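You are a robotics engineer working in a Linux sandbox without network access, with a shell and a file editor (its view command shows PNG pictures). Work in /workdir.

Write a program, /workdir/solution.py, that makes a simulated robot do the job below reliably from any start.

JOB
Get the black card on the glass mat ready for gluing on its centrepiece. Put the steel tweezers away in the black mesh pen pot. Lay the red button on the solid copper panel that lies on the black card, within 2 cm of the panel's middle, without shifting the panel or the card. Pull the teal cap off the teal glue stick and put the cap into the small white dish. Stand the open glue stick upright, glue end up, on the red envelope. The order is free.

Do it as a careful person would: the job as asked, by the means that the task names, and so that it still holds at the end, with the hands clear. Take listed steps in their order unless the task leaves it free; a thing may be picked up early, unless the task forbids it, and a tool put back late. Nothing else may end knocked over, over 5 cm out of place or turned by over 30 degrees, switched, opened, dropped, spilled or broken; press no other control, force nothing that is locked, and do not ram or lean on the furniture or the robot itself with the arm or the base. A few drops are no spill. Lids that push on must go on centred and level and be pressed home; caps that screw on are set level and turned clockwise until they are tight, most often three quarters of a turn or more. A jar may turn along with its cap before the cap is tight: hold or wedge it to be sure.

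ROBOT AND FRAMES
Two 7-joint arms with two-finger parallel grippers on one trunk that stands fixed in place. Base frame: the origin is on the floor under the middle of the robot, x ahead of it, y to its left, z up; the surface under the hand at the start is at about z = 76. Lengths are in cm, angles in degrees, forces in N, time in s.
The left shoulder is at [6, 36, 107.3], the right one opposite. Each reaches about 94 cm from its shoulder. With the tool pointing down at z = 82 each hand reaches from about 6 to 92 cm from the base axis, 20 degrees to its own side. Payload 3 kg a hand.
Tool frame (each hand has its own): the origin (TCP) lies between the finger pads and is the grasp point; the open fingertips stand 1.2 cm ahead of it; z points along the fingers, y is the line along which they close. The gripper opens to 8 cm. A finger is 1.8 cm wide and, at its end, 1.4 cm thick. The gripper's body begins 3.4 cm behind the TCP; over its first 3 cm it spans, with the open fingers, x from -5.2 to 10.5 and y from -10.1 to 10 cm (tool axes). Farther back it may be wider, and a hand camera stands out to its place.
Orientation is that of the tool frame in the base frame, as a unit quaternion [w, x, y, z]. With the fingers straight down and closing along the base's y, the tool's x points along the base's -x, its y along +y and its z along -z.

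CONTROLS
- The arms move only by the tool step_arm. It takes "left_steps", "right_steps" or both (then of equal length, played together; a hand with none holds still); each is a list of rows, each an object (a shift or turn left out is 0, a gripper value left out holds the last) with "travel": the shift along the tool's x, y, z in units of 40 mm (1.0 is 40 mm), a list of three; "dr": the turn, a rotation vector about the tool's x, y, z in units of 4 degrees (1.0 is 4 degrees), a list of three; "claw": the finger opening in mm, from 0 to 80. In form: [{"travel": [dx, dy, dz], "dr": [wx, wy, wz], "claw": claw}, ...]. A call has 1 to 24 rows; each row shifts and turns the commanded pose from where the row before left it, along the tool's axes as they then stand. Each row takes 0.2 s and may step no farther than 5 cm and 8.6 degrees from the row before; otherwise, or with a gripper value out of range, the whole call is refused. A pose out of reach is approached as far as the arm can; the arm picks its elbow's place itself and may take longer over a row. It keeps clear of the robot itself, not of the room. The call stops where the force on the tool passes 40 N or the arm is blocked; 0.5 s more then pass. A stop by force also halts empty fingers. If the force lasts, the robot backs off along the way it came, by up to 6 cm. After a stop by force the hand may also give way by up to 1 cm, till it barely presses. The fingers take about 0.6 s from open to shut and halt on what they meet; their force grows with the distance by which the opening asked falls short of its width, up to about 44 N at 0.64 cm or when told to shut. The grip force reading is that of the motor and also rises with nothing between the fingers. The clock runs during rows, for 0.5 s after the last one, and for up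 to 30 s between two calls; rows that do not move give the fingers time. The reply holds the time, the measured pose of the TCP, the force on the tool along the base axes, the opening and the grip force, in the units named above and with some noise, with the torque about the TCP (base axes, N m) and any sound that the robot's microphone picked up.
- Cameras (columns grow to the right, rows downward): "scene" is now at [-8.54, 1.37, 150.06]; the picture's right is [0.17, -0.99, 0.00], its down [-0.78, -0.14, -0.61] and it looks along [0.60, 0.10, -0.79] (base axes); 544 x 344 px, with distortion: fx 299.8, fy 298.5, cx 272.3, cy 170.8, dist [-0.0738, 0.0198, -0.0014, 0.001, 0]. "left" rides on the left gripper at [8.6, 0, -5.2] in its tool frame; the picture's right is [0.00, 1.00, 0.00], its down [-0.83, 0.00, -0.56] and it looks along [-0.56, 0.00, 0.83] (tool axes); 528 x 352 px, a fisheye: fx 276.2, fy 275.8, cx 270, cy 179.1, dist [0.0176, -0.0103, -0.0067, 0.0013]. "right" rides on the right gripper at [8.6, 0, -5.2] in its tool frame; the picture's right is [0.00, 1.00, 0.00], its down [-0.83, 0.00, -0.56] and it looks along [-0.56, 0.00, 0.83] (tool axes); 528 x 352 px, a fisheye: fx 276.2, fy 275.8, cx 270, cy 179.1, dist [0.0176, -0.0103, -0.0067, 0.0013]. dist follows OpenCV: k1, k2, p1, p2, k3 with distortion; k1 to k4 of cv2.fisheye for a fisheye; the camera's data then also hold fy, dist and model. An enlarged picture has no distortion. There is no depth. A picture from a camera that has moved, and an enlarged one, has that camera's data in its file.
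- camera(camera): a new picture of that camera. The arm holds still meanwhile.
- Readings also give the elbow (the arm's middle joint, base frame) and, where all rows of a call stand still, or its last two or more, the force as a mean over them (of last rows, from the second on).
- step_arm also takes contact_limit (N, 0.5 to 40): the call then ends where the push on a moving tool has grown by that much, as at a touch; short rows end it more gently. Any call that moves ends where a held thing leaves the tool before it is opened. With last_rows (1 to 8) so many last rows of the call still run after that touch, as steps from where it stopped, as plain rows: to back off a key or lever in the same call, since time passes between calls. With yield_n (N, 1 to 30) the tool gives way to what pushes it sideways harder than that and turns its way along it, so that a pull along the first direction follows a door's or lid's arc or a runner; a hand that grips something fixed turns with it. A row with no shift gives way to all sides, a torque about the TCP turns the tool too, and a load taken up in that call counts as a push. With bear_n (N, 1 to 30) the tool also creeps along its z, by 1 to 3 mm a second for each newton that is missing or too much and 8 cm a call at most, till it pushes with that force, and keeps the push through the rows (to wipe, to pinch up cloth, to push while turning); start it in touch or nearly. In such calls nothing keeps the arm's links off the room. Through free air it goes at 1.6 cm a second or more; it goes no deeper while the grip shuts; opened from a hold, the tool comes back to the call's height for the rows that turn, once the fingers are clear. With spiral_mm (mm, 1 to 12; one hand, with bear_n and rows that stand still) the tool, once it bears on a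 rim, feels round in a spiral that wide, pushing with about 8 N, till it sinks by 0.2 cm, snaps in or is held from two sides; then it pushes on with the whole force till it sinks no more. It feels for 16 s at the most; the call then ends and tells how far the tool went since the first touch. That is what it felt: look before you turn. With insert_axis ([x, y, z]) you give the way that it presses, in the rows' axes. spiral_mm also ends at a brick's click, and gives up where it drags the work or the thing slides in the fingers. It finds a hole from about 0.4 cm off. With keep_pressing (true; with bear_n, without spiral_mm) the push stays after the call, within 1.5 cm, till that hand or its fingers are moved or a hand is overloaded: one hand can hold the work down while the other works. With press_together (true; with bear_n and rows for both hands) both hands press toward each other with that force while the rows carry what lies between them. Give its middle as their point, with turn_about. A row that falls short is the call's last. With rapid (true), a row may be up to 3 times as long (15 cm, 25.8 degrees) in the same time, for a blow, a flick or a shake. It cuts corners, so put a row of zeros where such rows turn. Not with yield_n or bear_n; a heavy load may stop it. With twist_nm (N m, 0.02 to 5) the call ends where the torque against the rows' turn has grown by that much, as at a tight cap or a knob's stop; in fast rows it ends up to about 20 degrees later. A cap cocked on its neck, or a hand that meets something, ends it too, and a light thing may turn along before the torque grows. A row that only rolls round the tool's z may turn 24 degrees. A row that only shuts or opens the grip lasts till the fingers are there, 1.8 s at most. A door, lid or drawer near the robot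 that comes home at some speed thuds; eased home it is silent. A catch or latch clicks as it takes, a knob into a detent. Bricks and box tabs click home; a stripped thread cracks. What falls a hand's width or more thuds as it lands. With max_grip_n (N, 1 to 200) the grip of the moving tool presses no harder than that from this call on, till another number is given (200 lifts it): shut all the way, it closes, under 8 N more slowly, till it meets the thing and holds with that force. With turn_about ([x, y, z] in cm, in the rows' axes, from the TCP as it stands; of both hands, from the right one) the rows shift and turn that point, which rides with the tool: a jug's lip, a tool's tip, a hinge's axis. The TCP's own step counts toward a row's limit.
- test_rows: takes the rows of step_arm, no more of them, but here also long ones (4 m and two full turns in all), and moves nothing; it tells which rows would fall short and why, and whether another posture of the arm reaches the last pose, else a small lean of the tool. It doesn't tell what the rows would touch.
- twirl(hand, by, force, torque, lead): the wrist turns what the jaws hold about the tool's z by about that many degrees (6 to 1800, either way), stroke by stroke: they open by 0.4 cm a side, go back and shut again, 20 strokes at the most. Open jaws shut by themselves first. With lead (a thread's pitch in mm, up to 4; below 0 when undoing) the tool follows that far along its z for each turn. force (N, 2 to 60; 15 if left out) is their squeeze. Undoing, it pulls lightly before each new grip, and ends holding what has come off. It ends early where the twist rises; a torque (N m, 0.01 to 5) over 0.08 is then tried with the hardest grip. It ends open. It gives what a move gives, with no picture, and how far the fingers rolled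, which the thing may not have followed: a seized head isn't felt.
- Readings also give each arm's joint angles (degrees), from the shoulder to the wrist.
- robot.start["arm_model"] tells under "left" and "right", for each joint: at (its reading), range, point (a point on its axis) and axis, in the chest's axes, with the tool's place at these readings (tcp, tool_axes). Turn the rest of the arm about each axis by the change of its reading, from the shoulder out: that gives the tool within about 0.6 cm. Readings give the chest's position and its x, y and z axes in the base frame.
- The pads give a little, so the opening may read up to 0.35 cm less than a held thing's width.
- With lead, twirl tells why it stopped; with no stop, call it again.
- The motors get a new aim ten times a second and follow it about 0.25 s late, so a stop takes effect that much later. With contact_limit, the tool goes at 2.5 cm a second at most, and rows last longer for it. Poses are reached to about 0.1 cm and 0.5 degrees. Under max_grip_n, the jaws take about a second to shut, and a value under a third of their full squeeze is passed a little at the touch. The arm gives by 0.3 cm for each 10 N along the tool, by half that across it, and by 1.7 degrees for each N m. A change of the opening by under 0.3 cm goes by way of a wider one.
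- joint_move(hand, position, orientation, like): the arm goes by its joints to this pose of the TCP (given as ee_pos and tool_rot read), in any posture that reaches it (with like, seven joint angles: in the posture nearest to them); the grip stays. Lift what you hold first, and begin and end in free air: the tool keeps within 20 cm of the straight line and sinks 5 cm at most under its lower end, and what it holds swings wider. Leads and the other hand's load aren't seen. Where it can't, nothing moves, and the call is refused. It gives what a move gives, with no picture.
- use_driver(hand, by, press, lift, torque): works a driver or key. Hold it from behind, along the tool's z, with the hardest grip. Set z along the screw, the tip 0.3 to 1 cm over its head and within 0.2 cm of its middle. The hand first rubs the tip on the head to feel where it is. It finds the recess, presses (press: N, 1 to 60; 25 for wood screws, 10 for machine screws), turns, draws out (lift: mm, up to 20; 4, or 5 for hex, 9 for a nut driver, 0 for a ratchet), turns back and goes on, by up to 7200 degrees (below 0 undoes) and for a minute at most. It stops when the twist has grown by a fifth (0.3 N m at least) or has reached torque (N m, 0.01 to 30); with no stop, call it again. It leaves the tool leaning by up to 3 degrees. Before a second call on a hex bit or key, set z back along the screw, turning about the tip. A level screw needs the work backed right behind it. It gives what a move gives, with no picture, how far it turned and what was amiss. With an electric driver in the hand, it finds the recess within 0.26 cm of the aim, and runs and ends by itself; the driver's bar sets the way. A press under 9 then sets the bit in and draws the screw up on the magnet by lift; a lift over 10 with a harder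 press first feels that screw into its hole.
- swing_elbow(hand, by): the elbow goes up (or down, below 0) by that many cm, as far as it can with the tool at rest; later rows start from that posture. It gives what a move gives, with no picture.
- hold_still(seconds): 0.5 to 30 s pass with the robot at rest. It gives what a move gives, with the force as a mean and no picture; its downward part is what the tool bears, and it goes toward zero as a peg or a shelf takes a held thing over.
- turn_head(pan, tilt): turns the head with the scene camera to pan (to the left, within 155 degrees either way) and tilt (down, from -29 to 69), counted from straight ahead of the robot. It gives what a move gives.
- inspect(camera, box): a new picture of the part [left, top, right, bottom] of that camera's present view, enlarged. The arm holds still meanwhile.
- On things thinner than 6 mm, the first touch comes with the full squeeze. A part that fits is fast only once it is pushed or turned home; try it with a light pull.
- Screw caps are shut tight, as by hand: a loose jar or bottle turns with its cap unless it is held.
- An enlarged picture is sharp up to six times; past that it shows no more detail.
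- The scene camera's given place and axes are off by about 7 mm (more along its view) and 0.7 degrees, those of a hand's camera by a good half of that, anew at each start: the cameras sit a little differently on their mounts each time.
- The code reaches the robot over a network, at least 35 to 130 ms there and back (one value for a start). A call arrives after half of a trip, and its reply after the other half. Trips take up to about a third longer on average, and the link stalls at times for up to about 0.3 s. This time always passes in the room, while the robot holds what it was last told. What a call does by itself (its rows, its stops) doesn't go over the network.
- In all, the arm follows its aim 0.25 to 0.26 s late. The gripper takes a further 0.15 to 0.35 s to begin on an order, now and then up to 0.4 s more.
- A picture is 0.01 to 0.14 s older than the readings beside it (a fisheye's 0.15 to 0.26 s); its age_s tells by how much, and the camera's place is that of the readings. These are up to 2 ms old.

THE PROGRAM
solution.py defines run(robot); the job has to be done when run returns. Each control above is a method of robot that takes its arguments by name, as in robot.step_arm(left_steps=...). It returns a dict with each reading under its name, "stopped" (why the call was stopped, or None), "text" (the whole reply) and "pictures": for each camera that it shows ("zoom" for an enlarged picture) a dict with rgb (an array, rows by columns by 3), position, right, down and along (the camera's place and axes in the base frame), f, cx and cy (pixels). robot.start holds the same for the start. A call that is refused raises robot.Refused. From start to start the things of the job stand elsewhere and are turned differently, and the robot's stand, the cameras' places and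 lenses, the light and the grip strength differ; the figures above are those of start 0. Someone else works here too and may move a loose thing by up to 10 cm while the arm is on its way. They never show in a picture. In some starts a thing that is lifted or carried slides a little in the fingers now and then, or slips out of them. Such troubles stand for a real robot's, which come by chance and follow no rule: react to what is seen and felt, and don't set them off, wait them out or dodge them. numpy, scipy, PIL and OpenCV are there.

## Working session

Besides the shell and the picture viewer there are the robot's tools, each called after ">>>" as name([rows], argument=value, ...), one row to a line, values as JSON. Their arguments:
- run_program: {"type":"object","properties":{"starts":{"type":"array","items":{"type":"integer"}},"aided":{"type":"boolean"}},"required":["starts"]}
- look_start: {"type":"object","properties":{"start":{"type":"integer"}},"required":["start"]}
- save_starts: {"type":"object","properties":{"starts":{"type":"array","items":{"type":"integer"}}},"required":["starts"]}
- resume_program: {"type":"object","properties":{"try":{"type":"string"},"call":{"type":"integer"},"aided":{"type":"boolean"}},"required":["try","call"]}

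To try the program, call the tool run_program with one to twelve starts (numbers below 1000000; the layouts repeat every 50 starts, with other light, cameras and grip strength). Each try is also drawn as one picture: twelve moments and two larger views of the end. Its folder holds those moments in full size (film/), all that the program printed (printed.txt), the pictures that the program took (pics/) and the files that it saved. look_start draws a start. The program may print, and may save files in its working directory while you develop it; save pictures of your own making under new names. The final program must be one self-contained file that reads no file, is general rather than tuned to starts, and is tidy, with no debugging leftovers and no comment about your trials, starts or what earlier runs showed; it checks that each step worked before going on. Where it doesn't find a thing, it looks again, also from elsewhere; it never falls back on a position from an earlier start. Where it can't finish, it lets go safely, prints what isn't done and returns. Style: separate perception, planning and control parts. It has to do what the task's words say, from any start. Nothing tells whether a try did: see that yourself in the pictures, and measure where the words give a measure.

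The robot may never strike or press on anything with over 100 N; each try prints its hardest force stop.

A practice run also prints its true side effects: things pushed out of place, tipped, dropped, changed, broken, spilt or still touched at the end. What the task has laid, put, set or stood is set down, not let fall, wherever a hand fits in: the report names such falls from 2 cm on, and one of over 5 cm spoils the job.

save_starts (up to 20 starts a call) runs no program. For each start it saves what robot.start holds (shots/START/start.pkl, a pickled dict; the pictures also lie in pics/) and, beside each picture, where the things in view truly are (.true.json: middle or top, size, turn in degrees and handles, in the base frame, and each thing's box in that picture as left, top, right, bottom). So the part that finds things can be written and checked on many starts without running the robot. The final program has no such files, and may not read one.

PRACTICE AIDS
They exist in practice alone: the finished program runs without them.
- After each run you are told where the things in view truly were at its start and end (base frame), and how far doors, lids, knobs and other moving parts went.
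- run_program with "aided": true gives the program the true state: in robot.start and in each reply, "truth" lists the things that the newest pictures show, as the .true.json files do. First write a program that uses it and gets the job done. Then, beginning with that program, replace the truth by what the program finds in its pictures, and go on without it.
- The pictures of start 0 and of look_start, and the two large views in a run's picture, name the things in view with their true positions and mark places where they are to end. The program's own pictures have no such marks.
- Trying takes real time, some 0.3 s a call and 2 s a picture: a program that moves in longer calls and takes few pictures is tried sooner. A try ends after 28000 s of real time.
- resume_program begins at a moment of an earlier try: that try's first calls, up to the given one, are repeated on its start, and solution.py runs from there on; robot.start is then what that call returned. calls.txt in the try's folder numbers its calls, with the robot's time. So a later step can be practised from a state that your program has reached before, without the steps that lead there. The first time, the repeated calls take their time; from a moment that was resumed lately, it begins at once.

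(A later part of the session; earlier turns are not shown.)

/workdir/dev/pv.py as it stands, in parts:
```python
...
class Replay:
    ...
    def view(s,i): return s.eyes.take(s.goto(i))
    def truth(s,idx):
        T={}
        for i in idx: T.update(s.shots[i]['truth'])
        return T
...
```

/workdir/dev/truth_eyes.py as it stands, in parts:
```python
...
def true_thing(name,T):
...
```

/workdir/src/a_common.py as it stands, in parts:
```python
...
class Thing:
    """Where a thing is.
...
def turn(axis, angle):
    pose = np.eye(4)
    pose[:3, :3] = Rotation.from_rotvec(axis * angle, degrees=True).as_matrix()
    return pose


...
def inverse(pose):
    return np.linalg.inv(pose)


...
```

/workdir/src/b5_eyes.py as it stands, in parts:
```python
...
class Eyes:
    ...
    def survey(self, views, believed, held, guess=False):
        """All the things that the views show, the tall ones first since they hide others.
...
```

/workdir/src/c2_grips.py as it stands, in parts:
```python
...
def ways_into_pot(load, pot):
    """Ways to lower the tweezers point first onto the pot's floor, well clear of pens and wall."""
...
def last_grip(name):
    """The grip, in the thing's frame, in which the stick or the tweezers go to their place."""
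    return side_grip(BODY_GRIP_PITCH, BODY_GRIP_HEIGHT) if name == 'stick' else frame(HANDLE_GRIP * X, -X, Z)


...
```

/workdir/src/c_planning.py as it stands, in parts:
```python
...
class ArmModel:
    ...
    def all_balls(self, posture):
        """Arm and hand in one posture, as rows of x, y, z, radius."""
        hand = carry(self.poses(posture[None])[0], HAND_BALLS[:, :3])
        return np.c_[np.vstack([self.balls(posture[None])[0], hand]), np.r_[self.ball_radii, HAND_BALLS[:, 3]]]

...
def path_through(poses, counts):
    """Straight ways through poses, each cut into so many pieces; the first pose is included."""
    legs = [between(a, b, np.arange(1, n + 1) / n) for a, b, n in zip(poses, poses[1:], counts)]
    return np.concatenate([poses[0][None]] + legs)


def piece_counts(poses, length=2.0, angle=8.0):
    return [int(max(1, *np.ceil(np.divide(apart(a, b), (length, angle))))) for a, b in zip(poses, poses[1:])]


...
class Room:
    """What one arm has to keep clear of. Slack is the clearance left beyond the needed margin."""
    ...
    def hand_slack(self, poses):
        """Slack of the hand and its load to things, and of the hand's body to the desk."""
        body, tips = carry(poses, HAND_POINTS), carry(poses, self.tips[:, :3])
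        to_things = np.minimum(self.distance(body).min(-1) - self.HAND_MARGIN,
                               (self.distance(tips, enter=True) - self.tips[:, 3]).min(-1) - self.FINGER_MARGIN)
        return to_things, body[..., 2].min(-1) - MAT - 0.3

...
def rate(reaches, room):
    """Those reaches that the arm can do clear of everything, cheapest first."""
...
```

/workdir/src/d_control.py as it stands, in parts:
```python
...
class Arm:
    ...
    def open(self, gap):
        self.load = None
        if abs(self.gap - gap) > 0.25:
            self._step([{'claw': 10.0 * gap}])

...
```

```bash
cd /workdir && cat src/d_control.py; cat dev/spy.py dev/fake.py dev/fk.sh dev/t28.py dev/pv.py
```

```text
# ======================================================================================
# Control
# ======================================================================================

def read_pose(readings, side):
    w, x, y, z = readings[side + '_tool_rot']
    pose = shift(readings[side + '_ee_pos'])
    pose[:3, :3] = Rotation.from_quat([x, y, z, w]).as_matrix()
    return pose


class Arm:
    """One arm with its gripper. Both arms share one dict of the latest readings."""

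    MAX_ROWS, ROW_LENGTH, ROW_ANGLE = 24, 4.0, 4.0

    def __init__(self, robot, side, readings):
        self.robot, self.side, self.readings = robot, side, readings
        self.model = ArmModel(robot.start['arm_model'][side], np.array(readings['chest position']))
        self.aim = self.pose  # the commanded pose, from which rows count
        self.load = None      # the held thing, with its pose in the tool frame
        self.width = 0.0      # the opening when it was gripped
        self.heard = ''       # the sounds during this arm's moves

    @property
    def pose(self):
        return read_pose(self.readings, self.side)

    @property
    def posture(self):
        return np.array(self.readings[self.side + '_joint angles'], float)

    @property
    def gap(self):
        return self.readings[self.side + '_finger_gap']

    @property
    def gripping(self):
        return self.gap > 0.4 * self.width

    def _note(self, reply):
        self.readings.update(reply)
        self.heard += str(reply.get('heard', ''))
        if reply['stopped'] or apart(self.pose, self.aim)[0] > 0.8:
            self.aim = self.pose
        self.check_load()
        return reply['stopped']

    def _step(self, rows, **options):
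        return self._note(self.robot.step_arm(**{self.side + '_steps': rows}, **options))

    def check_load(self):
        if self.load is not None and not self.gripping:
            lost, self.load = self.held(), None
            raise Slip(lost)

    def _run(self, goals, step, **options):
        """Goes straight through the goals; returns why it stopped early, or None."""
        poses = [self.aim] + list(goals)
        path = path_through(poses, piece_counts(poses, step, min(7.0, 3.0 * step)))
        for first in range(0, len(path) - 1, self.MAX_ROWS):
            part = path[first:first + self.MAX_ROWS + 1]
            moves = inverse(part[:-1]) @ part[1:]
            turns = Rotation.from_matrix(moves[:, :3, :3]).as_rotvec(degrees=True)
            rows = [{'travel': (move[:3, 3] / self.ROW_LENGTH).tolist(), 'dr': (swing / self.ROW_ANGLE).tolist()}
                    for move, swing in zip(moves, turns)]
            self.aim = part[-1]
            stopped = self._step(rows, **options)
            if stopped:
                return stopped
        return None

    def move(self, *goals, step=2.5):
        """Through free air."""
        stopped = self._run(goals, step)
        distance, angle = apart(self.pose, goals[-1])
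        if stopped or distance > 1.0 or angle > 5.0:
            raise Setback(f'the {self.side} hand did not get there ({stopped})')

    def creep(self, goal, limit=4.0, step=0.5):
        """Slowly; returns whether a touch ended the move."""
        return bool(self._run([goal], step, contact_limit=limit))

    def feel_down(self, depth):
        """Sinks by up to depth; returns whether it met something."""
        return self.creep(shift(-depth * Z) @ self.aim, limit=2.0, step=0.1)

    def swing(self, posture):
        """By the joints, in pieces short enough to keep to the planned way. Returns whether the robot agreed."""
        start = self.posture
        pieces = int(np.ceil((np.abs(posture - start) / [60, 45, 60, 45, 75, 60, 170]).max()))
        for target in np.linspace(start, posture, max(pieces, 1) + 1)[1:]:
            pose = self.model.poses(target[None])[0]
            x, y, z, w = Rotation.from_matrix(pose[:3, :3]).as_quat().tolist()
            try:
                reply = self.robot.joint_move(hand=self.side, position=pose[:3, 3].tolist(),
                                              orientation=[w, x, y, z], like=target.tolist())
            except self.robot.Refused:
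                return False
            self.aim = pose
            if self._note(reply):
                raise Setback(f'the {self.side} arm was stopped ({reply["stopped"]})')
        return True

    def open(self, gap):
        self.load = None
        if abs(self.gap - gap) > 0.25:
            self._step([{'claw': 10.0 * gap}])

    def grip(self, thing, least, most):
        """Shuts on a thing whose width should lie in this range; returns whether it does."""
        self._step([{'claw': 0.0}])
        if not least < self.gap < most:
            return False
        self.width = self.gap
        self.load = replace(thing, pose=inverse(self.pose) @ thing.pose)
        self.load.pose[1, 3] -= carry(self.load.pose, thing.balls()[:, :3])[:, 1].mean()  # the fingers centre it
        return True

    def held(self):
        """The held thing, in the base frame."""
        return replace(self.load, pose=self.pose @ self.load.pose)


# ---- dev: log every call
import pickle, time, traceback
np.set_printoptions(precision=2,suppress=True,linewidth=200)
_NAMES={'button':'button','tweezers':'steel craft tweezers','pot':'pen pot','stick':'glue stick','cap':'glue stick cap','dish':'small dish','panel':'copper spacer panel','envelope':'red envelope'}
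class Spy:
    def __init__(s,robot):
        s.r=robot; s.start=robot.start; s.Refused=robot.Refused; s.n=0; s.log=open('calls.log','w'); s.shots=[]; s.job=None; s.state=dict(robot.start); s.seen={}; s.t0=time.process_time()
    def __getattr__(s,name):
        f=getattr(s.r,name)
        def g(**kw):
            s.n+=1
            try: rep=f(**kw)
            except s.Refused as e:
                s.log.write(f'{s.n} {name} REFUSED {e}\n'); print(f'[{s.n}] REFUSED {name} {e}'); raise
            s.state.update(rep)
            who=kw.get('hand') or ('left' if 'left_steps' in kw else 'right' if 'right_steps' in kw else None)
            stack=[fr.name for fr in traceback.extract_stack()[:-1] if fr.name not in ('<module>','run','_step','_run','<lambda>')][-4:]
            line=f'{s.n} t={s.state["time_s"]} {name} {">".join(stack)}'
            if who: line+=f' {who} {rep[who+"_ee_pos"]} gap {rep[who+"_finger_gap"]} F {rep[who+"_contact_force"]} J {[round(j) for j in rep[who+"_joint angles"]]} {rep["stopped"] or ""} {rep.get("heard","")}'
            T={t['name']:t for t in rep.get('truth',[])} if rep.get('pictures') else {}
            if rep.get('heard') and rep['heard']!='pop': print(f'[{s.n}] heard {rep["heard"]}')
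            if rep.get('pictures'):
                loads={a.side:(a.load.name,a.load.pose.copy(),a.load.capped) for a in s.job.arms if a.load} if s.job else {}
                s.shots.append(dict(n=s.n,kw=kw,stack=stack,pictures=rep['pictures'],truth=T,loads=loads,state={k:v for k,v in s.state.items() if k not in('pictures','truth','text','arm_model')}))
                for side,(nm,pose,_) in loads.items():
                    t=T.get(_NAMES[nm])
                    if t:
                        tool=read_pose(s.state,side); mid=pose[:3,3]+pose[:3,2]*{'stick':4.35,'button':0.2}.get(nm,0)
                        err=(inverse(tool)@np.r_[t['centre'],1])[:3]-mid
                        line+=f' | {nm} in {side}: off {err} tilt {t["tilt"]}'
                        if np.abs(err).max()>0.4: print(f'[{s.n}] ~~ {nm} in {side} off {err} tilt {t["tilt"]}')
                for nm,t in T.items():
                    if nm in s.seen and np.linalg.norm(np.array(t['centre'])-s.seen[nm])>0.25 and nm not in [_NAMES[k] for k in ('button','tweezers','stick','cap')]+['tweezer leg'] and 'gel pen' not in nm and 'copper o' not in nm and 'chip' not in nm: print(f'[{s.n}] ~~ {nm} moved {s.seen[nm]} -> {t["centre"]}')
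                    s.seen[nm]=np.array(t['centre'])
            s.log.write(line+'\n'); s.log.flush()
            return rep
        return g
def _watch(spy):
    # compares what the eyes report with the truth
    def truth_of(): 
        T={}
        for sh in spy.shots: T.update(sh['truth'])
        return T
    def report(kind,found):
        T=truth_of(); out=[]
        for n,th in found.items():
            t=T.get(_NAMES.get(n))
            if t is None: continue
            mid=th.at+th.pose[:3,2]*(4.35 if n=='stick' else 0); e=level_distance(mid,t['centre'])
            if e>0.5 and (n!='tweezers' or th.upright): out.append(f'{n} seen {mid} true {t["centre"]}')
            if n=='tweezers' and th.upright and th.pose[:3,0]@heading(t['yaw']+180.)<0.995: out.append(f'tweezers turn off {th.pose[:3,0]} yaw {t["yaw"]}')
        if out: print(f'[{spy.n}] ~~ {kind}:','; '.join(out))
        return found
    s0,c0,l0=Eyes.survey,Eyes.close_look,locate
    Eyes.survey=lambda s,*a: report('survey',s0(s,*a)); Eyes.close_look=lambda s,*a: report('look',c0(s,*a))
    def loc(views,shape,*a):
        r=l0(views,shape,*a); spy.log.write(f'     locate {shape.colour} {round(shape.reach,1)} {len(shape.yaws)} {None if r[0] is None else r[0][:3,3]} {r[1]:.2f} / {shape.enough:.2f}\n'); return r
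    globals()['locate']=loc
def run(robot):
    global say
    spy=Spy(robot)
    if 'locate' in globals(): _watch(spy)
    say=lambda text: print(f'[{spy.n}] {text}')
    try:
        spy.job=job=Job(spy); job.work(); job.finish()
    finally:
        for sh in spy.shots:
            for p in sh['pictures'].values(): p['rgb']=cv2.imencode('.png',p['rgb'])[1]
        pickle.dump(dict(shots=spy.shots,arm_model=robot.start.get('arm_model')),open('shots.pkl','wb'))
        print('cpu',round(time.process_time()-spy.t0,1))
# kinematic stand-in: checks the planner on saved layouts
import pickle,time,sys,json,glob
G={}
for f in ['src/a_common.py','dev/truth_eyes.py','src/c_planning.py','src/c2_grips.py','src/d_control.py','src/e_job.py']:
    exec(compile(open('/workdir/'+f).read(),f,'exec'),G)
globals().update(G)
def truth_of(n):
    T={}
    for f in glob.glob(f'/workdir/shots/{n}/pics/*.true.json'):
        d=json.load(open(f))
        for t in (d if isinstance(d,list) else d['things']): T[t['name']]=t
    return T
class FakeRobot:
    class Refused(Exception): pass
    def __init__(s,n):
        s.start=pickle.load(open(f'/workdir/shots/{n}/start.pkl','rb'))
class FakeArm(Arm):
    calls=0
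    seen=[]
    def _set(s,q):
        FakeArm.seen.append(np.r_[q,s.model.poses(q[None])[0,0,3]])
        p=s.model.poses(q[None])[0]; x,y,z,w=Rotation.from_matrix(p[:3,:3]).as_quat()
        s.readings[s.side+'_joint angles']=q; s.readings[s.side+'_ee_pos']=p[:3,3]; s.readings[s.side+'_tool_rot']=[w,x,y,z]; s.aim=p
    def _run(s,goals,step,**o):
        FakeArm.calls+=1
        poses=[s.aim]+list(goals)
        lo,hi=s.model.low,s.model.high
        s.model.low,s.model.high=lo-4,hi+4
        q,ok=s.model.follow(s.posture[None],path_through(poses,piece_counts(poses))[None])
        s.model.low,s.model.high=lo,hi
        s._set(q[0,-1])
        if not ok[0]: print('   !! could not follow',s.side,q[0,-1],goals[-1][:3,3])
    def feel_down(s,depth): s._run([shift(-0.8*Z)@s.aim],1); return True
    def swing(s,q): FakeArm.calls+=1; s._set(q); return True
    def open(s,gap): s.load=None; s.readings[s.side+'_finger_gap']=gap
    def grip(s,thing,a,b):
        s.readings[s.side+'_finger_gap']=s.width=(a+b)/2; s.load=replace(thing,pose=inverse(s.pose)@thing.pose); return True
    def settle(s): pass
class FakeEyes:
    things=None
    def __init__(s,*a): s.first=True
    def take(s,arm): return None
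    def survey(s,views,things,held,guess):
        out=dict(FakeEyes.things) if s.first else dict(things); s.first=False; return out
    def close_look(s,arm,name,things): return {name:things[name]}
    def look_at_load(s,holder,taker): return holder.load
    def calibrate(s,*a): return True
G['Arm']=FakeArm; G['Eyes']=FakeEyes
def layout(n):
    T=truth_of(n); th={k:true_thing(k,T) for k in TRUE_NAMES if k!='cap'}
    th['mat']=Thing('mat',shift(th['panel'].at*[1,1,0]+[10.3,0,MAT])@turn(Z,90)); pot=th['pot']; h=heading(T['pen pot']['yaw']); m=np.cross(Z,h)
    pot.pens=[(pot.at-2.7*h+k*m+0.6*Z,pot.at+4.7*h+k*m+12.5*Z) for k in (-0.55,0.55)]
    return th
def shuffled(n):
    th=layout(n%30); rng=np.random.default_rng(n)
    if n<30: return th
    rad=dict(button=1.5,tweezers=6,pot=4.5,stick=1.6,dish=5.7,panel=8,envelope=8)
    for name in rng.choice(['button','tweezers','pot','stick','dish','envelope'],3,replace=False):
        for _ in range(50):
            d=heading(rng.uniform(0,360))*rng.uniform(3,10); t=th[name]; p=t.at+d
            if p[0]<th['mat'].at[0]-DESK_EDGE+rad[name] or p[0]>92: continue
            if all(level_distance(p,o.at)>rad[name]+rad[k]+1 for k,o in th.items() if k not in(name,'mat')):
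                t.pose=shift(d)@t.pose; t.pens=[(a+d,b+d) for a,b in t.pens]; break
    return th
if __name__=='__main__':
    for n in map(int,sys.argv[1:]):
        th=shuffled(n); miss=[k for k,v in th.items() if v is None]
        if miss: print(n,'missing',miss); continue
        FakeEyes.things=th; FakeArm.calls=0; FakeArm.seen=[]; t0=time.process_time(); out=[]
        G['say']=out.append
        try: j=G["Job"](FakeRobot(n%30)); j.work(); j.finish()
        except Setback as e: out.append("FATAL "+str(e))
        print(n,[f"{o} x{out.count(o)}" for o in dict.fromkeys(out) if not o.startswith(("holding","set the","done","pulled"))],FakeArm.calls,'calls',round(time.process_time()-t0,1),'s',np.min(FakeArm.seen,0).astype(int),np.max(FakeArm.seen,0).astype(int)[:7],flush=True)
export OMP_NUM_THREADS=1; cd /workdir; a=${1:-0}; python3 dev/fake.py $(seq $a $((a+14))) > /tmp/f1.txt 2>&1 & python3 dev/fake.py $(seq $((a+15)) $((a+29))) > /tmp/f2.txt 2>&1; wait; cat /tmp/f1.txt /tmp/f2.txt | grep -v '^[0-9]* \[\] ' | cut -c1-330; cat /tmp/f1.txt /tmp/f2.txt | grep -c '^[0-9]* \[\] '
from fake import *
# lying cap / stick at chance places: which grips and set-downs the planner finds
import fake
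for n in map(int,sys.argv[1:]):
    th=layout(n%30); rng=np.random.default_rng(n); m=th['mat'].at; out=[]
    env=th['envelope']; th['button'].pose=shift(th['panel'].at); th['tweezers'].pose=frame(th['pot'].at+6.3*Z,X,Z)
    name=('cap','stick')[n%2]
    while True:
        p=np.array([rng.uniform(m[0]-40,m[0]-5),rng.uniform(m[1]-32,m[1]+15),0]); p[2]=(MAT if p[0]>m[0]-19 and abs(p[1]-m[1])<30 else DESK)+1.25
        t=Thing(name,shift(p)@turn(Z,rng.uniform(0,360))@turn(Y,90),capped=False)
        if n%10==0: t.pose[:3,3]=th['dish'].at+Z*(DISH_FLOOR+1.25)+heading(rng.uniform(0,360))*0.7; break
        b=t.balls(); c=carry(t.pose,b[:,:3])
        if min(level_distance(c,th['dish'].at).min()-6.7,level_distance(c,th['pot'].at).min()-5.2,c[:,0].min()-m[0]+44)>0: break
    if name=='cap': th['stick']=Thing('stick',shift(env.at)); th['cap']=t
    else: th['stick']=t; th['cap']=Thing('cap',shift(th['dish'].at+Z*(DISH_FLOOR+1.65)))
    FakeEyes.things=th; FakeArm.calls=0; t0=time.process_time(); G['say']=out.append
    j=G['Job'](FakeRobot(n%30)); j.work(); j.finish(); e=j.things[name]
    print(n,name,'dish %.1f pot %.1f'%(level_distance(t.at,th['dish'].at),level_distance(t.at,th['pot'].at)),[f"{o} x{out.count(o)}" for o in dict.fromkeys(out) if not o.startswith(("done","set the"))],'tilt %.0f'%np.degrees(np.arccos(np.clip(e.pose[2,2],-1,1))),round(time.process_time()-t0),flush=True)
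# offline harness for perception
import sys,glob,time,pickle,os
sys.path.insert(0,'/workdir/dev')
from shots import load; from montage import montage
for f in ['src/a_common.py']+sorted(glob.glob('/workdir/src/b*.py'))+['src/c_planning.py','src/c2_grips.py','src/d_control.py']:
    exec(compile(open(os.path.join('/workdir',f)).read(),f,'exec'),globals())
exec(open('/workdir/dev/truth_eyes.py').read().split('class Eyes')[0])
time.sleep=lambda s:None
def runs(pat='0*'):
    return [os.path.basename(os.path.dirname(p)) for p in sorted(glob.glob(f'/workdir/runs/{pat}/shots.pkl')) if int(os.path.basename(os.path.dirname(p))[:3])>=9]
class StubArm:
    def __init__(s,side,d): s.side=side; s.model=ArmModel(d['arm_model'][side],np.array(d['shots'][0]['state']['chest position']))
    def at(s,sh):
        st=sh['state']; s.pose=read_pose(st,s.side); s.gap=st[s.side+'_finger_gap']; s.posture=np.array(st[s.side+'_joint angles'],float)
        l=sh['loads'].get(s.side); s.load=Thing(l[0],l[1].copy(),l[2]) if l else None
    def held(s): return replace(s.load,pose=s.pose@s.load.pose)
class Replay:
    def __init__(s,run,cache=True):
        s.run=run; s.d=load(run); s.shots=s.d['shots']; s.arms={k:StubArm(k,s.d) for k in ('left','right')}; s.eyes=Eyes(s,list(s.arms.values())); s.queue=[]
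        s.first=[i for i,_ in itertools.takewhile(lambda p: p[1]['stack'][-3]=='survey',enumerate(s.shots))]
        s.last=[i for i,_ in itertools.takewhile(lambda p: p[1]['stack'][-3]=='survey',reversed(list(enumerate(s.shots))))][::-1]
        p=f'runs/{run}/cal.pkl'
        if cache and os.path.exists(p):
            c,s.eyes.mat=pickle.load(open(p,'rb'))
            for k,(m,g) in c.items(): s.eyes.cameras[s.arms[k]].mount=m; s.eyes.cameras[s.arms[k]].gains=g
        else:
            s.eyes.calibrate([s.view(i) for i in s.first]); pickle.dump(({a.side:(c.mount,c.gains) for a,c in s.eyes.cameras.items()},s.eyes.mat),open(p,'wb'))
    def camera(s,camera): sh=s.queue.pop(0); assert sh['side']==camera; return sh
    def goto(s,*idx):
        s.queue=[s.shots[i] for i in idx]
        for a in s.arms.values(): a.at(s.queue[0])
        return s.arms[s.queue[0]['side']]
    def view(s,i): return s.eyes.take(s.goto(i))
    def truth(s,idx):
        T={}
        for i in idx: T.update(s.shots[i]['truth'])
        return T
def rgb8(v): return np.clip(v.rgb*(0.5+0.5*v.open[...,None]),0,255).astype(np.uint8)[...,::-1].copy()
def draw(im,v,shape,pose,col=(0,255,0)):
    for p in v.project(carry(pose,outline(shape,pose,v)[0])):
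        if np.abs(p).max()<2000: cv2.circle(im,(int(p[0]*8),int(p[1]*8)),6,col,-1,cv2.LINE_AA,3)
    return im

LOG=[]; _loc=locate
def locate(views,shape,*a):
    r=_loc(views,shape,*a); LOG.append((shape,)+tuple(r)); return r
```

```bash
cd /workdir && ls runs/017_start64; cat runs/017_start64/printed.txt | tail -60
```

```text
calls.log
calls.txt
film
film.png
pics
printed.txt
shots.pkl
solution.py
[32] holding the button
[42] set the button down
[56] holding the tweezers
[68] setback: no way to reach it clear of other things
[68] setback: no way to reach it clear of other things
[68] setback: no way to reach it clear of other things
[68] setback: no way to reach it clear of other things
[68] setback: no way to reach it clear of other things
[68] setback: no way to reach it clear of other things
[68] setback: no way to reach it clear of other things
[68] setback: no way to reach it clear of other things
[68] setback: no way to reach it clear of other things
[70] heard thud
[76] done: the button on the middle of the copper panel
[76] NOT done: the tweezers in the pen pot
[76] NOT done: the open glue stick upright on the envelope
[76] NOT done: the cap in the dish
cpu 55.1
```

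View /workdir/runs/017_start64/film.png

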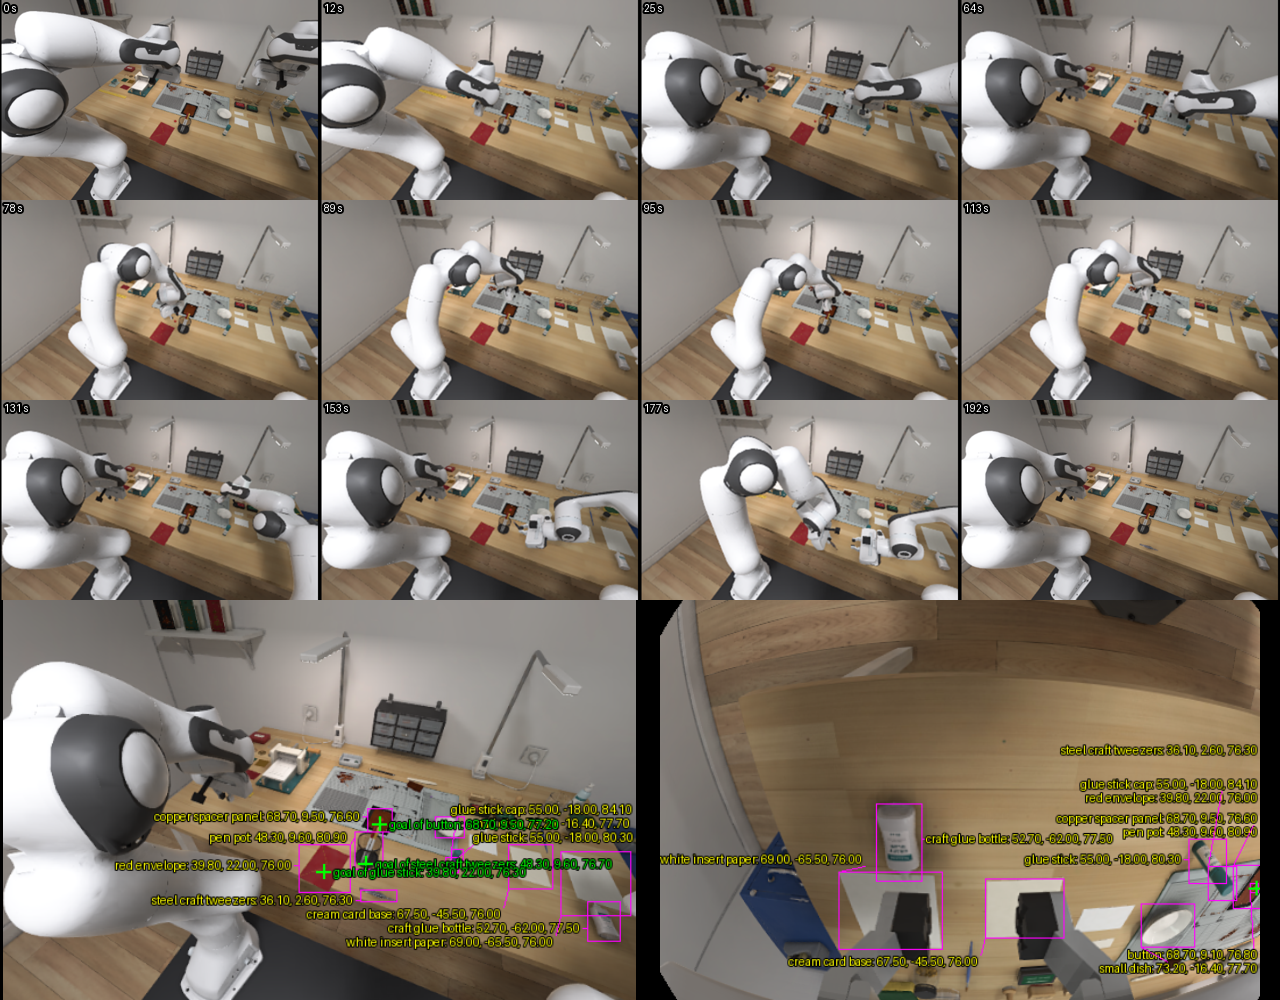

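```bash
cd /workdir && cat src/b5_eyes.py; grep -n "" runs/017_start64/calls.log | sed -n '/^[0-9]*:5[6-9] /,$p' | cut -c1-260 | head -60; cat dev/py dev/ed.py dev/truth_eyes.py
```

```text
# ---- Finding the things ---------------------------------------------------------------

BALL = unit([d for d in itertools.product((-1, 0, 1), repeat=3) if any(d)])


def ball_bodies(balls):
    return list(balls[:, None, :3] + balls[:, None, 3:] * BALL)


def hand_bodies(pose, gap):
    """The fingers with their links, and the front of the hand in slices, as convex bodies."""
    boxes = [((-2.1, y, -6.5), (2.1, y + 1.5, -3.5)) for y in np.arange(-10.5, 10, 1.5)] + finger_boxes(gap)
    boxes += [((-0.9, side * (gap / 2 + 1.6), -3.5), (0.9, side * (gap / 2 + 3.6), -2.0)) for side in (-1, 1)]
    return [carry(pose, np.array(list(itertools.product(*zip(low, high))))) for low, high in boxes]


def shape_of(thing, held=False):
    shape = SHAPES[thing.name if thing.name != 'stick' else 'capped stick' if thing.capped else 'open stick']
    return lying(shape) if thing.name in ('stick', 'cap') and not (thing.upright or held) else shape


def forms_of(name):
    """The ways in which a thing may be found: standing or lying, with or without its cap."""
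    poses = [np.eye(4), turn(Y, 90)] if name in ('stick', 'cap') else [np.eye(4)]
    return [Thing(name, pose, capped) for pose in poses for capped in (False, True)[:1 + (name == 'stick')]]


def resting(pose, shape, level):
    """The pose nearest to this one in which the shape rests at a level."""
    swing = pose[:3, :3] @ shape.rest[:3, :3].T
    yaw = np.degrees(np.arctan2(swing[1, 0] - swing[0, 1], swing[0, 0] + swing[1, 1]))
    rested = turn(Z, yaw if len(shape.yaws) > 1 else 0) @ shape.rest
    rested[:3, 3] = pose[0, 3], pose[1, 3], level + shape.rest[2, 3]
    return rested


def bodies_of(thing):
    """The convex bodies that a thing hides."""
    pens = [(np.array(ends)[:, None] + (PEN_RADIUS + 0.2) * BALL).reshape(-1, 3) for ends in thing.pens]
    return [carry(thing.pose, shape_of(thing).hull)] + pens


def find_pens(views, pot, before):
    """(foot, top) of each pen in the pot. They lean as they did before unless the views tell otherwise."""
    poses = shift(pot.at) @ PEN_POSES
    lines = carry(poses, rod(0 * Z, PEN_LENGTH * Z, 6))
    red, yellow = (colour_likeness(views, patches, poses) for patches in PEN_PATCHES)
    if before is not None:
        same = np.array(before.pens) + pot.at - before.at
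        near = [np.abs(lines[:, [0, -1]] - pen).max((1, 2)) < 0.7 for pen in same]
        if all(likeness.max() < 0.6 or colour_likeness(views, patches[:1], poses[close]).max() > 0.55
               for likeness, patches, close in zip((red, yellow), PEN_PATCHES, near)):
            return [tuple(pen) for pen in same]
    reds, yellows = np.argsort(-red)[:150], np.argsort(-yellow)[:150]
    gaps = np.linalg.norm(lines[reds, None] - lines[yellows], axis=-1).min(-1)
    together = red[reds, None] + yellow[yellows] - (gaps < 1.7 * PEN_RADIUS)
    i, j = np.unravel_index(together.argmax(), together.shape)
    return [tuple(lines[best, [0, -1]]) for best in (reds[i], yellows[j])]


def tell_ends_apart(views, cap, before):
    """The lying cap with its z toward its closed end. That end is lighter toward its top, the hollow one darker."""
    axis, evidence = cap.pose[:3, 2], 0.0
    if before is not None and level_distance(before.at, cap.at) < 1.5:
        evidence = before.evidence * (before.pose[:3, 2] @ axis)
    across = rod(-0.4 * np.cross(axis, Z), 0.4 * np.cross(axis, Z), 7)
    for view, way in itertools.product(views, (1, -1)):
        end = cap.at + way * axis * CAP_LENGTH / 2
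        facing = way * axis @ unit(view.eye - end)
        pixels = view.project(np.array([end + across + 0.25 * Z, end + across - 0.55 * Z]))
        if facing > 0.33 and view.sample(view.open, pixels).min() > 0.5:
            upper, lower = np.median(view.sample(view.rgb, pixels).mean(-1), 1) + 1
            evidence += way * facing ** 2 * view.trust(cap.at) * np.clip(np.log(upper / lower) + 0.06, -0.3, 0.3)
    return replace(cap, pose=cap.pose @ turn(X, 180 * (evidence < 0)), evidence=abs(evidence))


class Eyes:
    """Takes pictures with the hands' cameras and finds the things in them."""

    NEAR = 14.0   # how far a close look searches around the place where a thing was
    SIGHT = 22.0  # beyond this, a close look sees a thing at too flat an angle to tell its place

    def __init__(self, robot, arms):
        self.robot, self.arms = robot, arms
        self.cameras = {arm: Camera() for arm in arms}
        self.mat = None

    def take(self, arm):
        """A view without the robot itself in it."""
        time.sleep(0.3)  # a picture is older than the readings beside it
        view = View(self.robot.camera(camera=arm.side)['pictures'][arm.side], self.cameras[arm])
        bodies = hand_bodies(arm.pose, arm.gap)
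        for other in self.arms:
            if other is not arm:
                bodies += hand_bodies(other.pose, other.gap) + ball_bodies(other.model.all_balls(other.posture))
        return view.without(bodies)

    def loads(self):
        return [body for arm in self.arms if arm.load for body in bodies_of(arm.held())]

    def level(self, points, dish=None):
        """The height of the desk, the mat or the dish's floor under points."""
        local = (points - self.mat[:3, 3]) @ self.mat[:3, :2]
        levels = np.where((np.abs(local) < np.divide(MAT_SIZE, 2)).all(-1), MAT, DESK)
        if dish is not None:
            levels = np.where(level_distance(points, dish.at) < DISH_RADIUS - 0.5, dish.at[2] + DISH_FLOOR, levels)
        return levels

    def area(self, around=None):
        """The free part of the desk, or what of it lies near a point."""
        x, y, _ = self.mat[:3, 3]
        low, high = np.array([x - DESK_EDGE + 0.3, y - 50]), np.array([x + 22, y + 40])
        if around is not None:
            low, high = np.maximum(low, around[:2] - self.NEAR), np.minimum(high, around[:2] + self.NEAR)
        return low[0], high[0], low[1], high[1]

    def calibrate(self, views):
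        """Learns the cameras' colours and mounts and the mat's place, once. Returns whether these are known."""
        if self.mat is None:
            for camera in self.cameras.values():
                balance_colours(views, camera)
            mat, likeness = locate(views, SHAPES['mat'], WORK_AREA, lambda points: MAT)
            if likeness < SHAPES['mat'].enough:
                return False
            self.mat = mat
            align_mounts(views, list(self.cameras.values()), self.level)
            self.mat = refine(views, SHAPES['mat'], mat, mat, level_motions(SHAPES['mat']), 0.8)[0]
        return True

    def best_fit(self, views, forms, area, things, wariness=0.0):
        """The thing in whichever of its forms fits best, if any fits well enough. things: what is believed."""
        before, fits = things.get(forms[0].name), []
        dish = things.get('dish') if forms[0].name in ('cap', 'button') else None
        for form in forms:
            shape = shape_of(form)
            alike = before is not None and (before.capped, before.upright) == (form.capped, form.upright)
            expected = resting(before.pose, shape, self.level(before.at, dish)) if alike else None
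            pose, likeness = locate(views, shape, area, lambda points: self.level(points, dish), expected)
            if likeness > shape.enough + wariness:
                fits.append((likeness - shape.enough, replace(form, pose=pose)))
        return max(fits, key=lambda fit: fit[0])[1] if fits else None

    def find(self, views, forms, area, believed, found, wariness=0.0):
        """One thing, or None. believed: the things as they were; found: those that these views have shown."""
        name = forms[0].name
        before, things = believed.get(name), {**believed, **found}
        if name == 'tweezers' and before is not None and not before.upright and 'pot' in believed and 'pot' in things:
            # The mesh hides tweezers that were stood in the pot: they are there unless they lie elsewhere.
            fallen = self.best_fit(views, forms_of(name), area, things)
            return fallen or replace(before, pose=shift(things['pot'].at - believed['pot'].at) @ before.pose)
        thing = self.best_fit(views, forms, area, things, wariness)
        if thing is not None and name == 'pot':
            thing.pens = find_pens(views, thing, before)
        if thing is not None and name == 'cap' and not thing.upright:
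            thing = tell_ends_apart(views, thing, before)
        return thing

    def survey(self, views, believed, held, guess=False):
        """All the things that the views show, the tall ones first since they hide others.

        With guess, a poorer fit will do; a close look has to bear it out before the thing is touched.
        """
        views, found = [view.without(self.loads()) for view in views], {'mat': Thing('mat', self.mat)}
        for name in ('pot', 'stick', 'dish', 'cap', 'envelope', 'panel', 'button', 'tweezers'):
            if name in held or name == 'cap' and 'stick' in found and found['stick'].capped:
                continue
            thing = self.find(views, forms_of(name), self.area(), believed, found, -0.08 * guess)
            if thing is not None:
                found[name] = thing
                if name in ('pot', 'stick', 'cap'):
                    views = [view.without(bodies_of(thing)) for view in views]
        return found

    def close_look(self, arm, name, believed):
        """The named thing, if a new picture shows it near its place, and the tall things that have been moved."""
        view, found = self.take(arm).without(self.loads()), {}
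        for other in ('pot', 'stick', name):
            if other in believed:
                before = believed[other]
                thing = self.find([view], [before], self.area(before.at), believed, found)
                if thing is not None and (other == name or level_distance(thing.at, before.at) > 2.0
                                          and level_distance(thing.at, view.eye) < self.SIGHT):
                    found[other] = thing
                view = view.without(bodies_of(found.get(other, before)))
            if other == name:
                break
        return found

    def look_at_load(self, holder, taker):
        """The stick or the tweezers as they really lie in the holder's fingers: they may have slid lengthwise."""
        views, held = [self.take(holder), self.take(taker)], holder.held()
        lengthwise = np.r_[Z if held.name == 'stick' else X, 0, 0, 0][None]
        shape = replace(shape_of(held, held=True), least_seen=0.3, crispness=0.6)
        pose, _ = refine(views, shape, held.pose, held.pose, lengthwise, 0.4, stiffness=0.03)
        if held.name == 'stick' and apart(pose, held.pose)[0] < 0.75:
            return holder.load  # the height of the grip is known better than the pictures tell it
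        return replace(held, pose=inverse(holder.pose) @ pose)
88:56 t=140.1 step_arm work>pick>retreat>move right [86.5, -12.28, 85.65] gap 1.16 F [0.1, -0.3, -0.3] J [9, 66, 10, 51, 6, 50, -49]  
89:57 t=153.0 step_arm hand_over_tweezers>meet>go_to>move right [38.35, -1.08, 94.89] gap 1.15 F [-0.2, -0.6, 0.7] J [-57, 31, 93, 150, 104, 27, -160]  
90:58 t=154.6 step_arm hand_over_tweezers>meet>go_to>move right [36.01, -0.49, 86.09] gap 1.15 F [-1.1, 0.1, -0.3] J [-35, 38, 67, 148, 112, 33, -181]  
91:59 t=155.6 step_arm carry_on>hand_over_tweezers>meet>open left [36.0, 53.99, 99.98] gap 3.44 F [-0.4, 1.1, -0.7] J [-24, -30, -7, 160, -4, 50, -28]  
92:60 t=158.6 joint_move meet>travel><genexpr>>swing left [36.0, 11.6, 99.29] gap 3.44 F [0.4, -0.5, -0.5] J [21, -27, 10, 163, 67, 42, 70]  
93:61 t=159.8 step_arm carry_on>hand_over_tweezers>meet>move left [36.09, 7.73, 94.64] gap 3.44 F [1.1, -0.1, 0.8] J [26, -15, 13, 159, 80, 34, 60]  
94:62 t=159.8 camera hand_over_tweezers>meet>look_at_load>take | tweezers in right: off [-0.12  0.04  0.09] tilt 50
95:63 t=159.8 camera hand_over_tweezers>meet>look_at_load>take | tweezers in right: off [-0.12  0.04  0.09] tilt 50
96:64 t=162.6 step_arm carry_on>hand_over_tweezers>meet>creep left [36.16, 6.42, 92.47] gap 3.44 F [0.2, 0.1, -0.9] J [27, -9, 14, 157, 85, 31, 55]  
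97:65 t=164.8 step_arm carry_on>hand_over_tweezers>meet>creep left [36.04, 3.76, 89.42] gap 3.44 F [-0.4, -0.3, -0.5] J [28, -1, 16, 152, 94, 28, 48]  
98:66 t=165.9 step_arm carry_on>hand_over_tweezers>meet>grip left [36.04, 3.77, 89.42] gap 0.89 F [0.4, 0.1, -0.1] J [28, -1, 16, 152, 94, 28, 48]  
99:67 t=167.5 step_arm work>carry_on>hand_over_tweezers>open right [36.05, -0.53, 86.04] gap 2.96 F [0.2, -1.4, -0.6] J [-35, 38, 67, 148, 112, 33, -181]  
100:68 t=170.0 step_arm work>carry_on>hand_over_tweezers>move right [36.04, -9.26, 89.02] gap 2.96 F [0.3, -0.5, -0.8] J [-63, 26, 81, 159, 96, 41, -167]  
101:69 t=177.2 step_arm _run_code>finish>let_go>creep left [36.1, 3.84, 84.39] gap 0.89 F [-0.4, -0.7, -0.5] J [28, 9, 16, 149, 104, 26, 34] stopped in row 12 (left hand): the force on the tool changed by as much as was asked; the commanded pose now lies on th
102:70 t=178.4 step_arm finish>let_go>back_off>open left [36.11, 3.85, 84.4] gap 1.91 F [0.4, 0.6, -1.2] J [28, 9, 16, 149, 104, 26, 34]  thud
103:71 t=180.8 step_arm let_go>back_off>retreat>move left [35.93, 7.17, 95.3] gap 1.91 F [-0.2, 0.2, -1.0] J [25, -16, 14, 159, 79, 34, 62]  
104:72 t=182.8 joint_move swing>travel><genexpr>>swing left [43.79, 29.23, 98.01] gap 1.91 F [0.4, -0.1, -0.8] J [1, -23, 3, 159, 37, 42, 17]  
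105:73 t=184.6 joint_move swing>travel><genexpr>>swing left [35.99, 54.05, 100.03] gap 1.91 F [0.6, 0.8, 0.0] J [-24, -30, -8, 159, -5, 51, -28]  
106:74 t=186.8 joint_move swing>travel><genexpr>>swing right [36.12, -9.25, 93.06] gap 2.96 F [-0.6, 1.7, -0.4] J [-82, 24, 102, 161, 94, 41, -158]  
107:75 t=189.4 joint_move swing>travel><genexpr>>swing right [47.16, -33.05, 96.54] gap 2.96 F [-0.1, 0.1, -0.3] J [-57, -9, 50, 142, 38, 66, -80]  
108:76 t=191.8 joint_move swing>travel><genexpr>>swing right [36.03, -53.96, 100.04] gap 2.96 F [0.4, 0.1, -0.7] J [-24, -30, -8, 159, -5, 51, -27]  
#!/bin/bash
cd /workdir; OMP_NUM_THREADS=1 PYTHONPATH=dev:$PYTHONPATH exec python3 "$@"
def sub(path,a,b):
    s=open(path).read(); assert s.count(a)==1,(path,s.count(a),a); open(path,'w').write(s.replace(a,b))
# ---- dev: truth in place of perception
import pickle, time
np.set_printoptions(precision=2,suppress=True,linewidth=200)
TRUE_NAMES={'button':'button','tweezers':'steel craft tweezers','pot':'pen pot','stick':'glue stick','cap':'glue stick cap','dish':'small dish','panel':'copper spacer panel','envelope':'red envelope'}
def true_thing(name,T):
    t=T.get(TRUE_NAMES[name])
    if t is None: return None
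    c=np.array(t['centre'],float); foot=t['foot_top_z'][0]
    if name=='tweezers': return Thing(name,shift(c)@turn(Z,t['yaw']+180))
    if name=='cap': return Thing(name,shift(c))
    if name=='envelope': return Thing(name,shift([c[0],c[1],foot])@turn(Z,t['yaw']))
    th=Thing(name,shift([c[0],c[1],foot]))
    if name=='stick':
        cap=T.get('glue stick cap'); th.capped=cap is None or np.linalg.norm(np.array(cap['centre'])-c)<4.2
    if name=='pot':
        for col in ('red','yellow'):
            a,b=T.get(col+' gel pen'),T.get(col+' gel pen cap')
            if a is None: continue
            a0=np.array(a['centre'])
            d=unit(np.array(b['centre'])-a0) if b else heading(a['yaw'])*np.sin(np.radians(a['tilt']))+Z*np.cos(np.radians(a['tilt']))
            th.pens.append((a0-6.7*d,a0+7.3*d))
    return th
class Eyes:
    def __init__(s,robot,arms): s.robot=robot; s.arms=arms; s.T={}
    def take(s,arm):
        rep=s.robot.camera(camera=arm.side); new={t['name']:t for t in rep['truth']}; s.T.update(new); return new
    def calibrate(s,views): return True
    def survey(s,views,things,held,guess=False):
        out={n:true_thing(n,s.T) for n in TRUE_NAMES if n not in held}
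        out={n:t for n,t in out.items() if t is not None}
        if 'stick' in out and out['stick'].capped or any(a.load and a.load.capped for a in s.arms): out.pop('cap',None)
        return out
    def close_look(s,arm,name,things):
        new=s.take(arm)
        return {n:true_thing(n,s.T) for n in (name,'pot') if TRUE_NAMES[n] in new}
    def look_at_load(s,holder,taker):
        s.take(holder); s.take(taker); return holder.load
```

```bash
cd /workdir && cat > dev/t30.py <<'EOF'
from pv import *
r=Replay('017_start64'); 
views=[r.view(i) for i in r.first]
th=r.eyes.survey(views,{},set())
for k,t in th.items(): print(k,t.at)
pot=th['pot']; print('pens',pot.pens)
T=r.truth(r.first); tp=true_thing('pot',T); print('true',tp.at,tp.pens)
for k,v in T.items():
    if 'pen' in k: print(k,v['centre'],v['yaw'],v['tilt'])
pickle.dump({k:(t.pose,t.capped,t.pens) for k,t in th.items()},open('/tmp/th64.pkl','wb'))
things=[t for k,t in th.items() if k not in('tweezers',)]
for side in ('left','right'):
  m=r.arms[side].model; o=r.arms['left' if side=='right' else 'right'].model
  for roll in (0,180):
    for pitch in (0,-15,15):
        load=Thing('tweezers',inverse(last_grip('tweezers')@turn(Z,roll)@turn(Y,pitch)))
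        room=Room(things,m,1.9,load,o.all_balls(o.parked),True,'pot')
        reaches=ways_into_pot(load,pot)
        counts = piece_counts(reaches[0].poses, 2.5)
        sl=np.array([np.min(room.hand_slack(path_through(x.poses,counts)),1) for x in reaches])
        rated=rate(reaches,room)
        print(side,roll,pitch,len(reaches),'hand ok',(sl.min(1)>=0).sum(),'best slack',sl[:,0].max(),'rated',len(rated),[round(x.cost,2) for x in rated[:3]])
EOF
dev/py dev/t30.py
```

```text
mat [79.08  9.58 76.5 ]
pot [48.33  9.58 76.  ]
stick [ 54.88 -17.87  76.  ]
dish [ 73.28 -16.52  76.5 ]
envelope [39.85 21.94 76.  ]
panel [68.78  9.38 76.6 ]
button [53.18 16.98 76.  ]
tweezers [ 86.83 -12.27  76.78]
pens [(array([45.63, 10.78, 76.64]), array([53.05,  9.22, 88.53])), (array([45.38,  9.58, 76.64]), array([52.79,  7.98, 88.53]))]
true [48.3  9.6 76. ] [(array([45.53, 10.77, 76.68]), array([52.99,  9.17, 88.42])), (array([45.38,  9.65, 76.65]), array([52.73,  8.08, 88.46]))]
pen pot [48.3, 9.6, 80.9] -12.0 0
red gel pen cap [51.9, 9.4, 86.7] -12.0 32
yellow gel pen cap [51.7, 8.3, 86.8] -12.0 32
red gel pen [49.1, 10.0, 82.3] -12.0 32
yellow gel pen [48.9, 8.9, 82.3] -12.0 32
left 0 0 96 hand ok 48 best slack 0.049999999999990774 rated 42 [np.float64(3.17), np.float64(3.17), np.float64(3.17)]
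left 0 -15 96 hand ok 6 best slack 0.0908890084531116 rated 5 [np.float64(3.08), np.float64(3.16), np.float64(3.22)]
left 0 15 96 hand ok 6 best slack 0.0908890084531116 rated 6 [np.float64(2.99), np.float64(3.05), np.float64(3.24)]
left 180 0 96 hand ok 48 best slack 0.049999999999990774 rated 42 [np.float64(3.17), np.float64(3.17), np.float64(3.17)]
left 180 -15 96 hand ok 6 best slack 0.0908890084531116 rated 5 [np.float64(3.08), np.float64(3.16), np.float64(3.22)]
left 180 15 96 hand ok 6 best slack 0.0908890084531116 rated 6 [np.float64(2.99), np.float64(3.05), np.float64(3.24)]
right 0 0 96 hand ok 48 best slack 0.049999999999990774 rated 44 [np.float64(3.19), np.float64(3.19), np.float64(3.19)]
right 0 -15 96 hand ok 6 best slack 0.0908890084531116 rated 6 [np.float64(3.09), np.float64(3.14), np.float64(3.33)]
right 0 15 96 hand ok 6 best slack 0.0908890084531116 rated 5 [np.float64(3.01), np.float64(3.13), np.float64(3.16)]
right 180 0 96 hand ok 48 best slack 0.049999999999990774 rated 44 [np.float64(3.19), np.float64(3.19), np.float64(3.19)]
right 180 -15 96 hand ok 6 best slack 0.0908890084531116 rated 6 [np.float64(3.09), np.float64(3.14), np.float64(3.33)]
right 180 15 96 hand ok 6 best slack 0.0908890084531116 rated 5 [np.float64(3.01), np.float64(3.13), np.float64(3.16)]
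```

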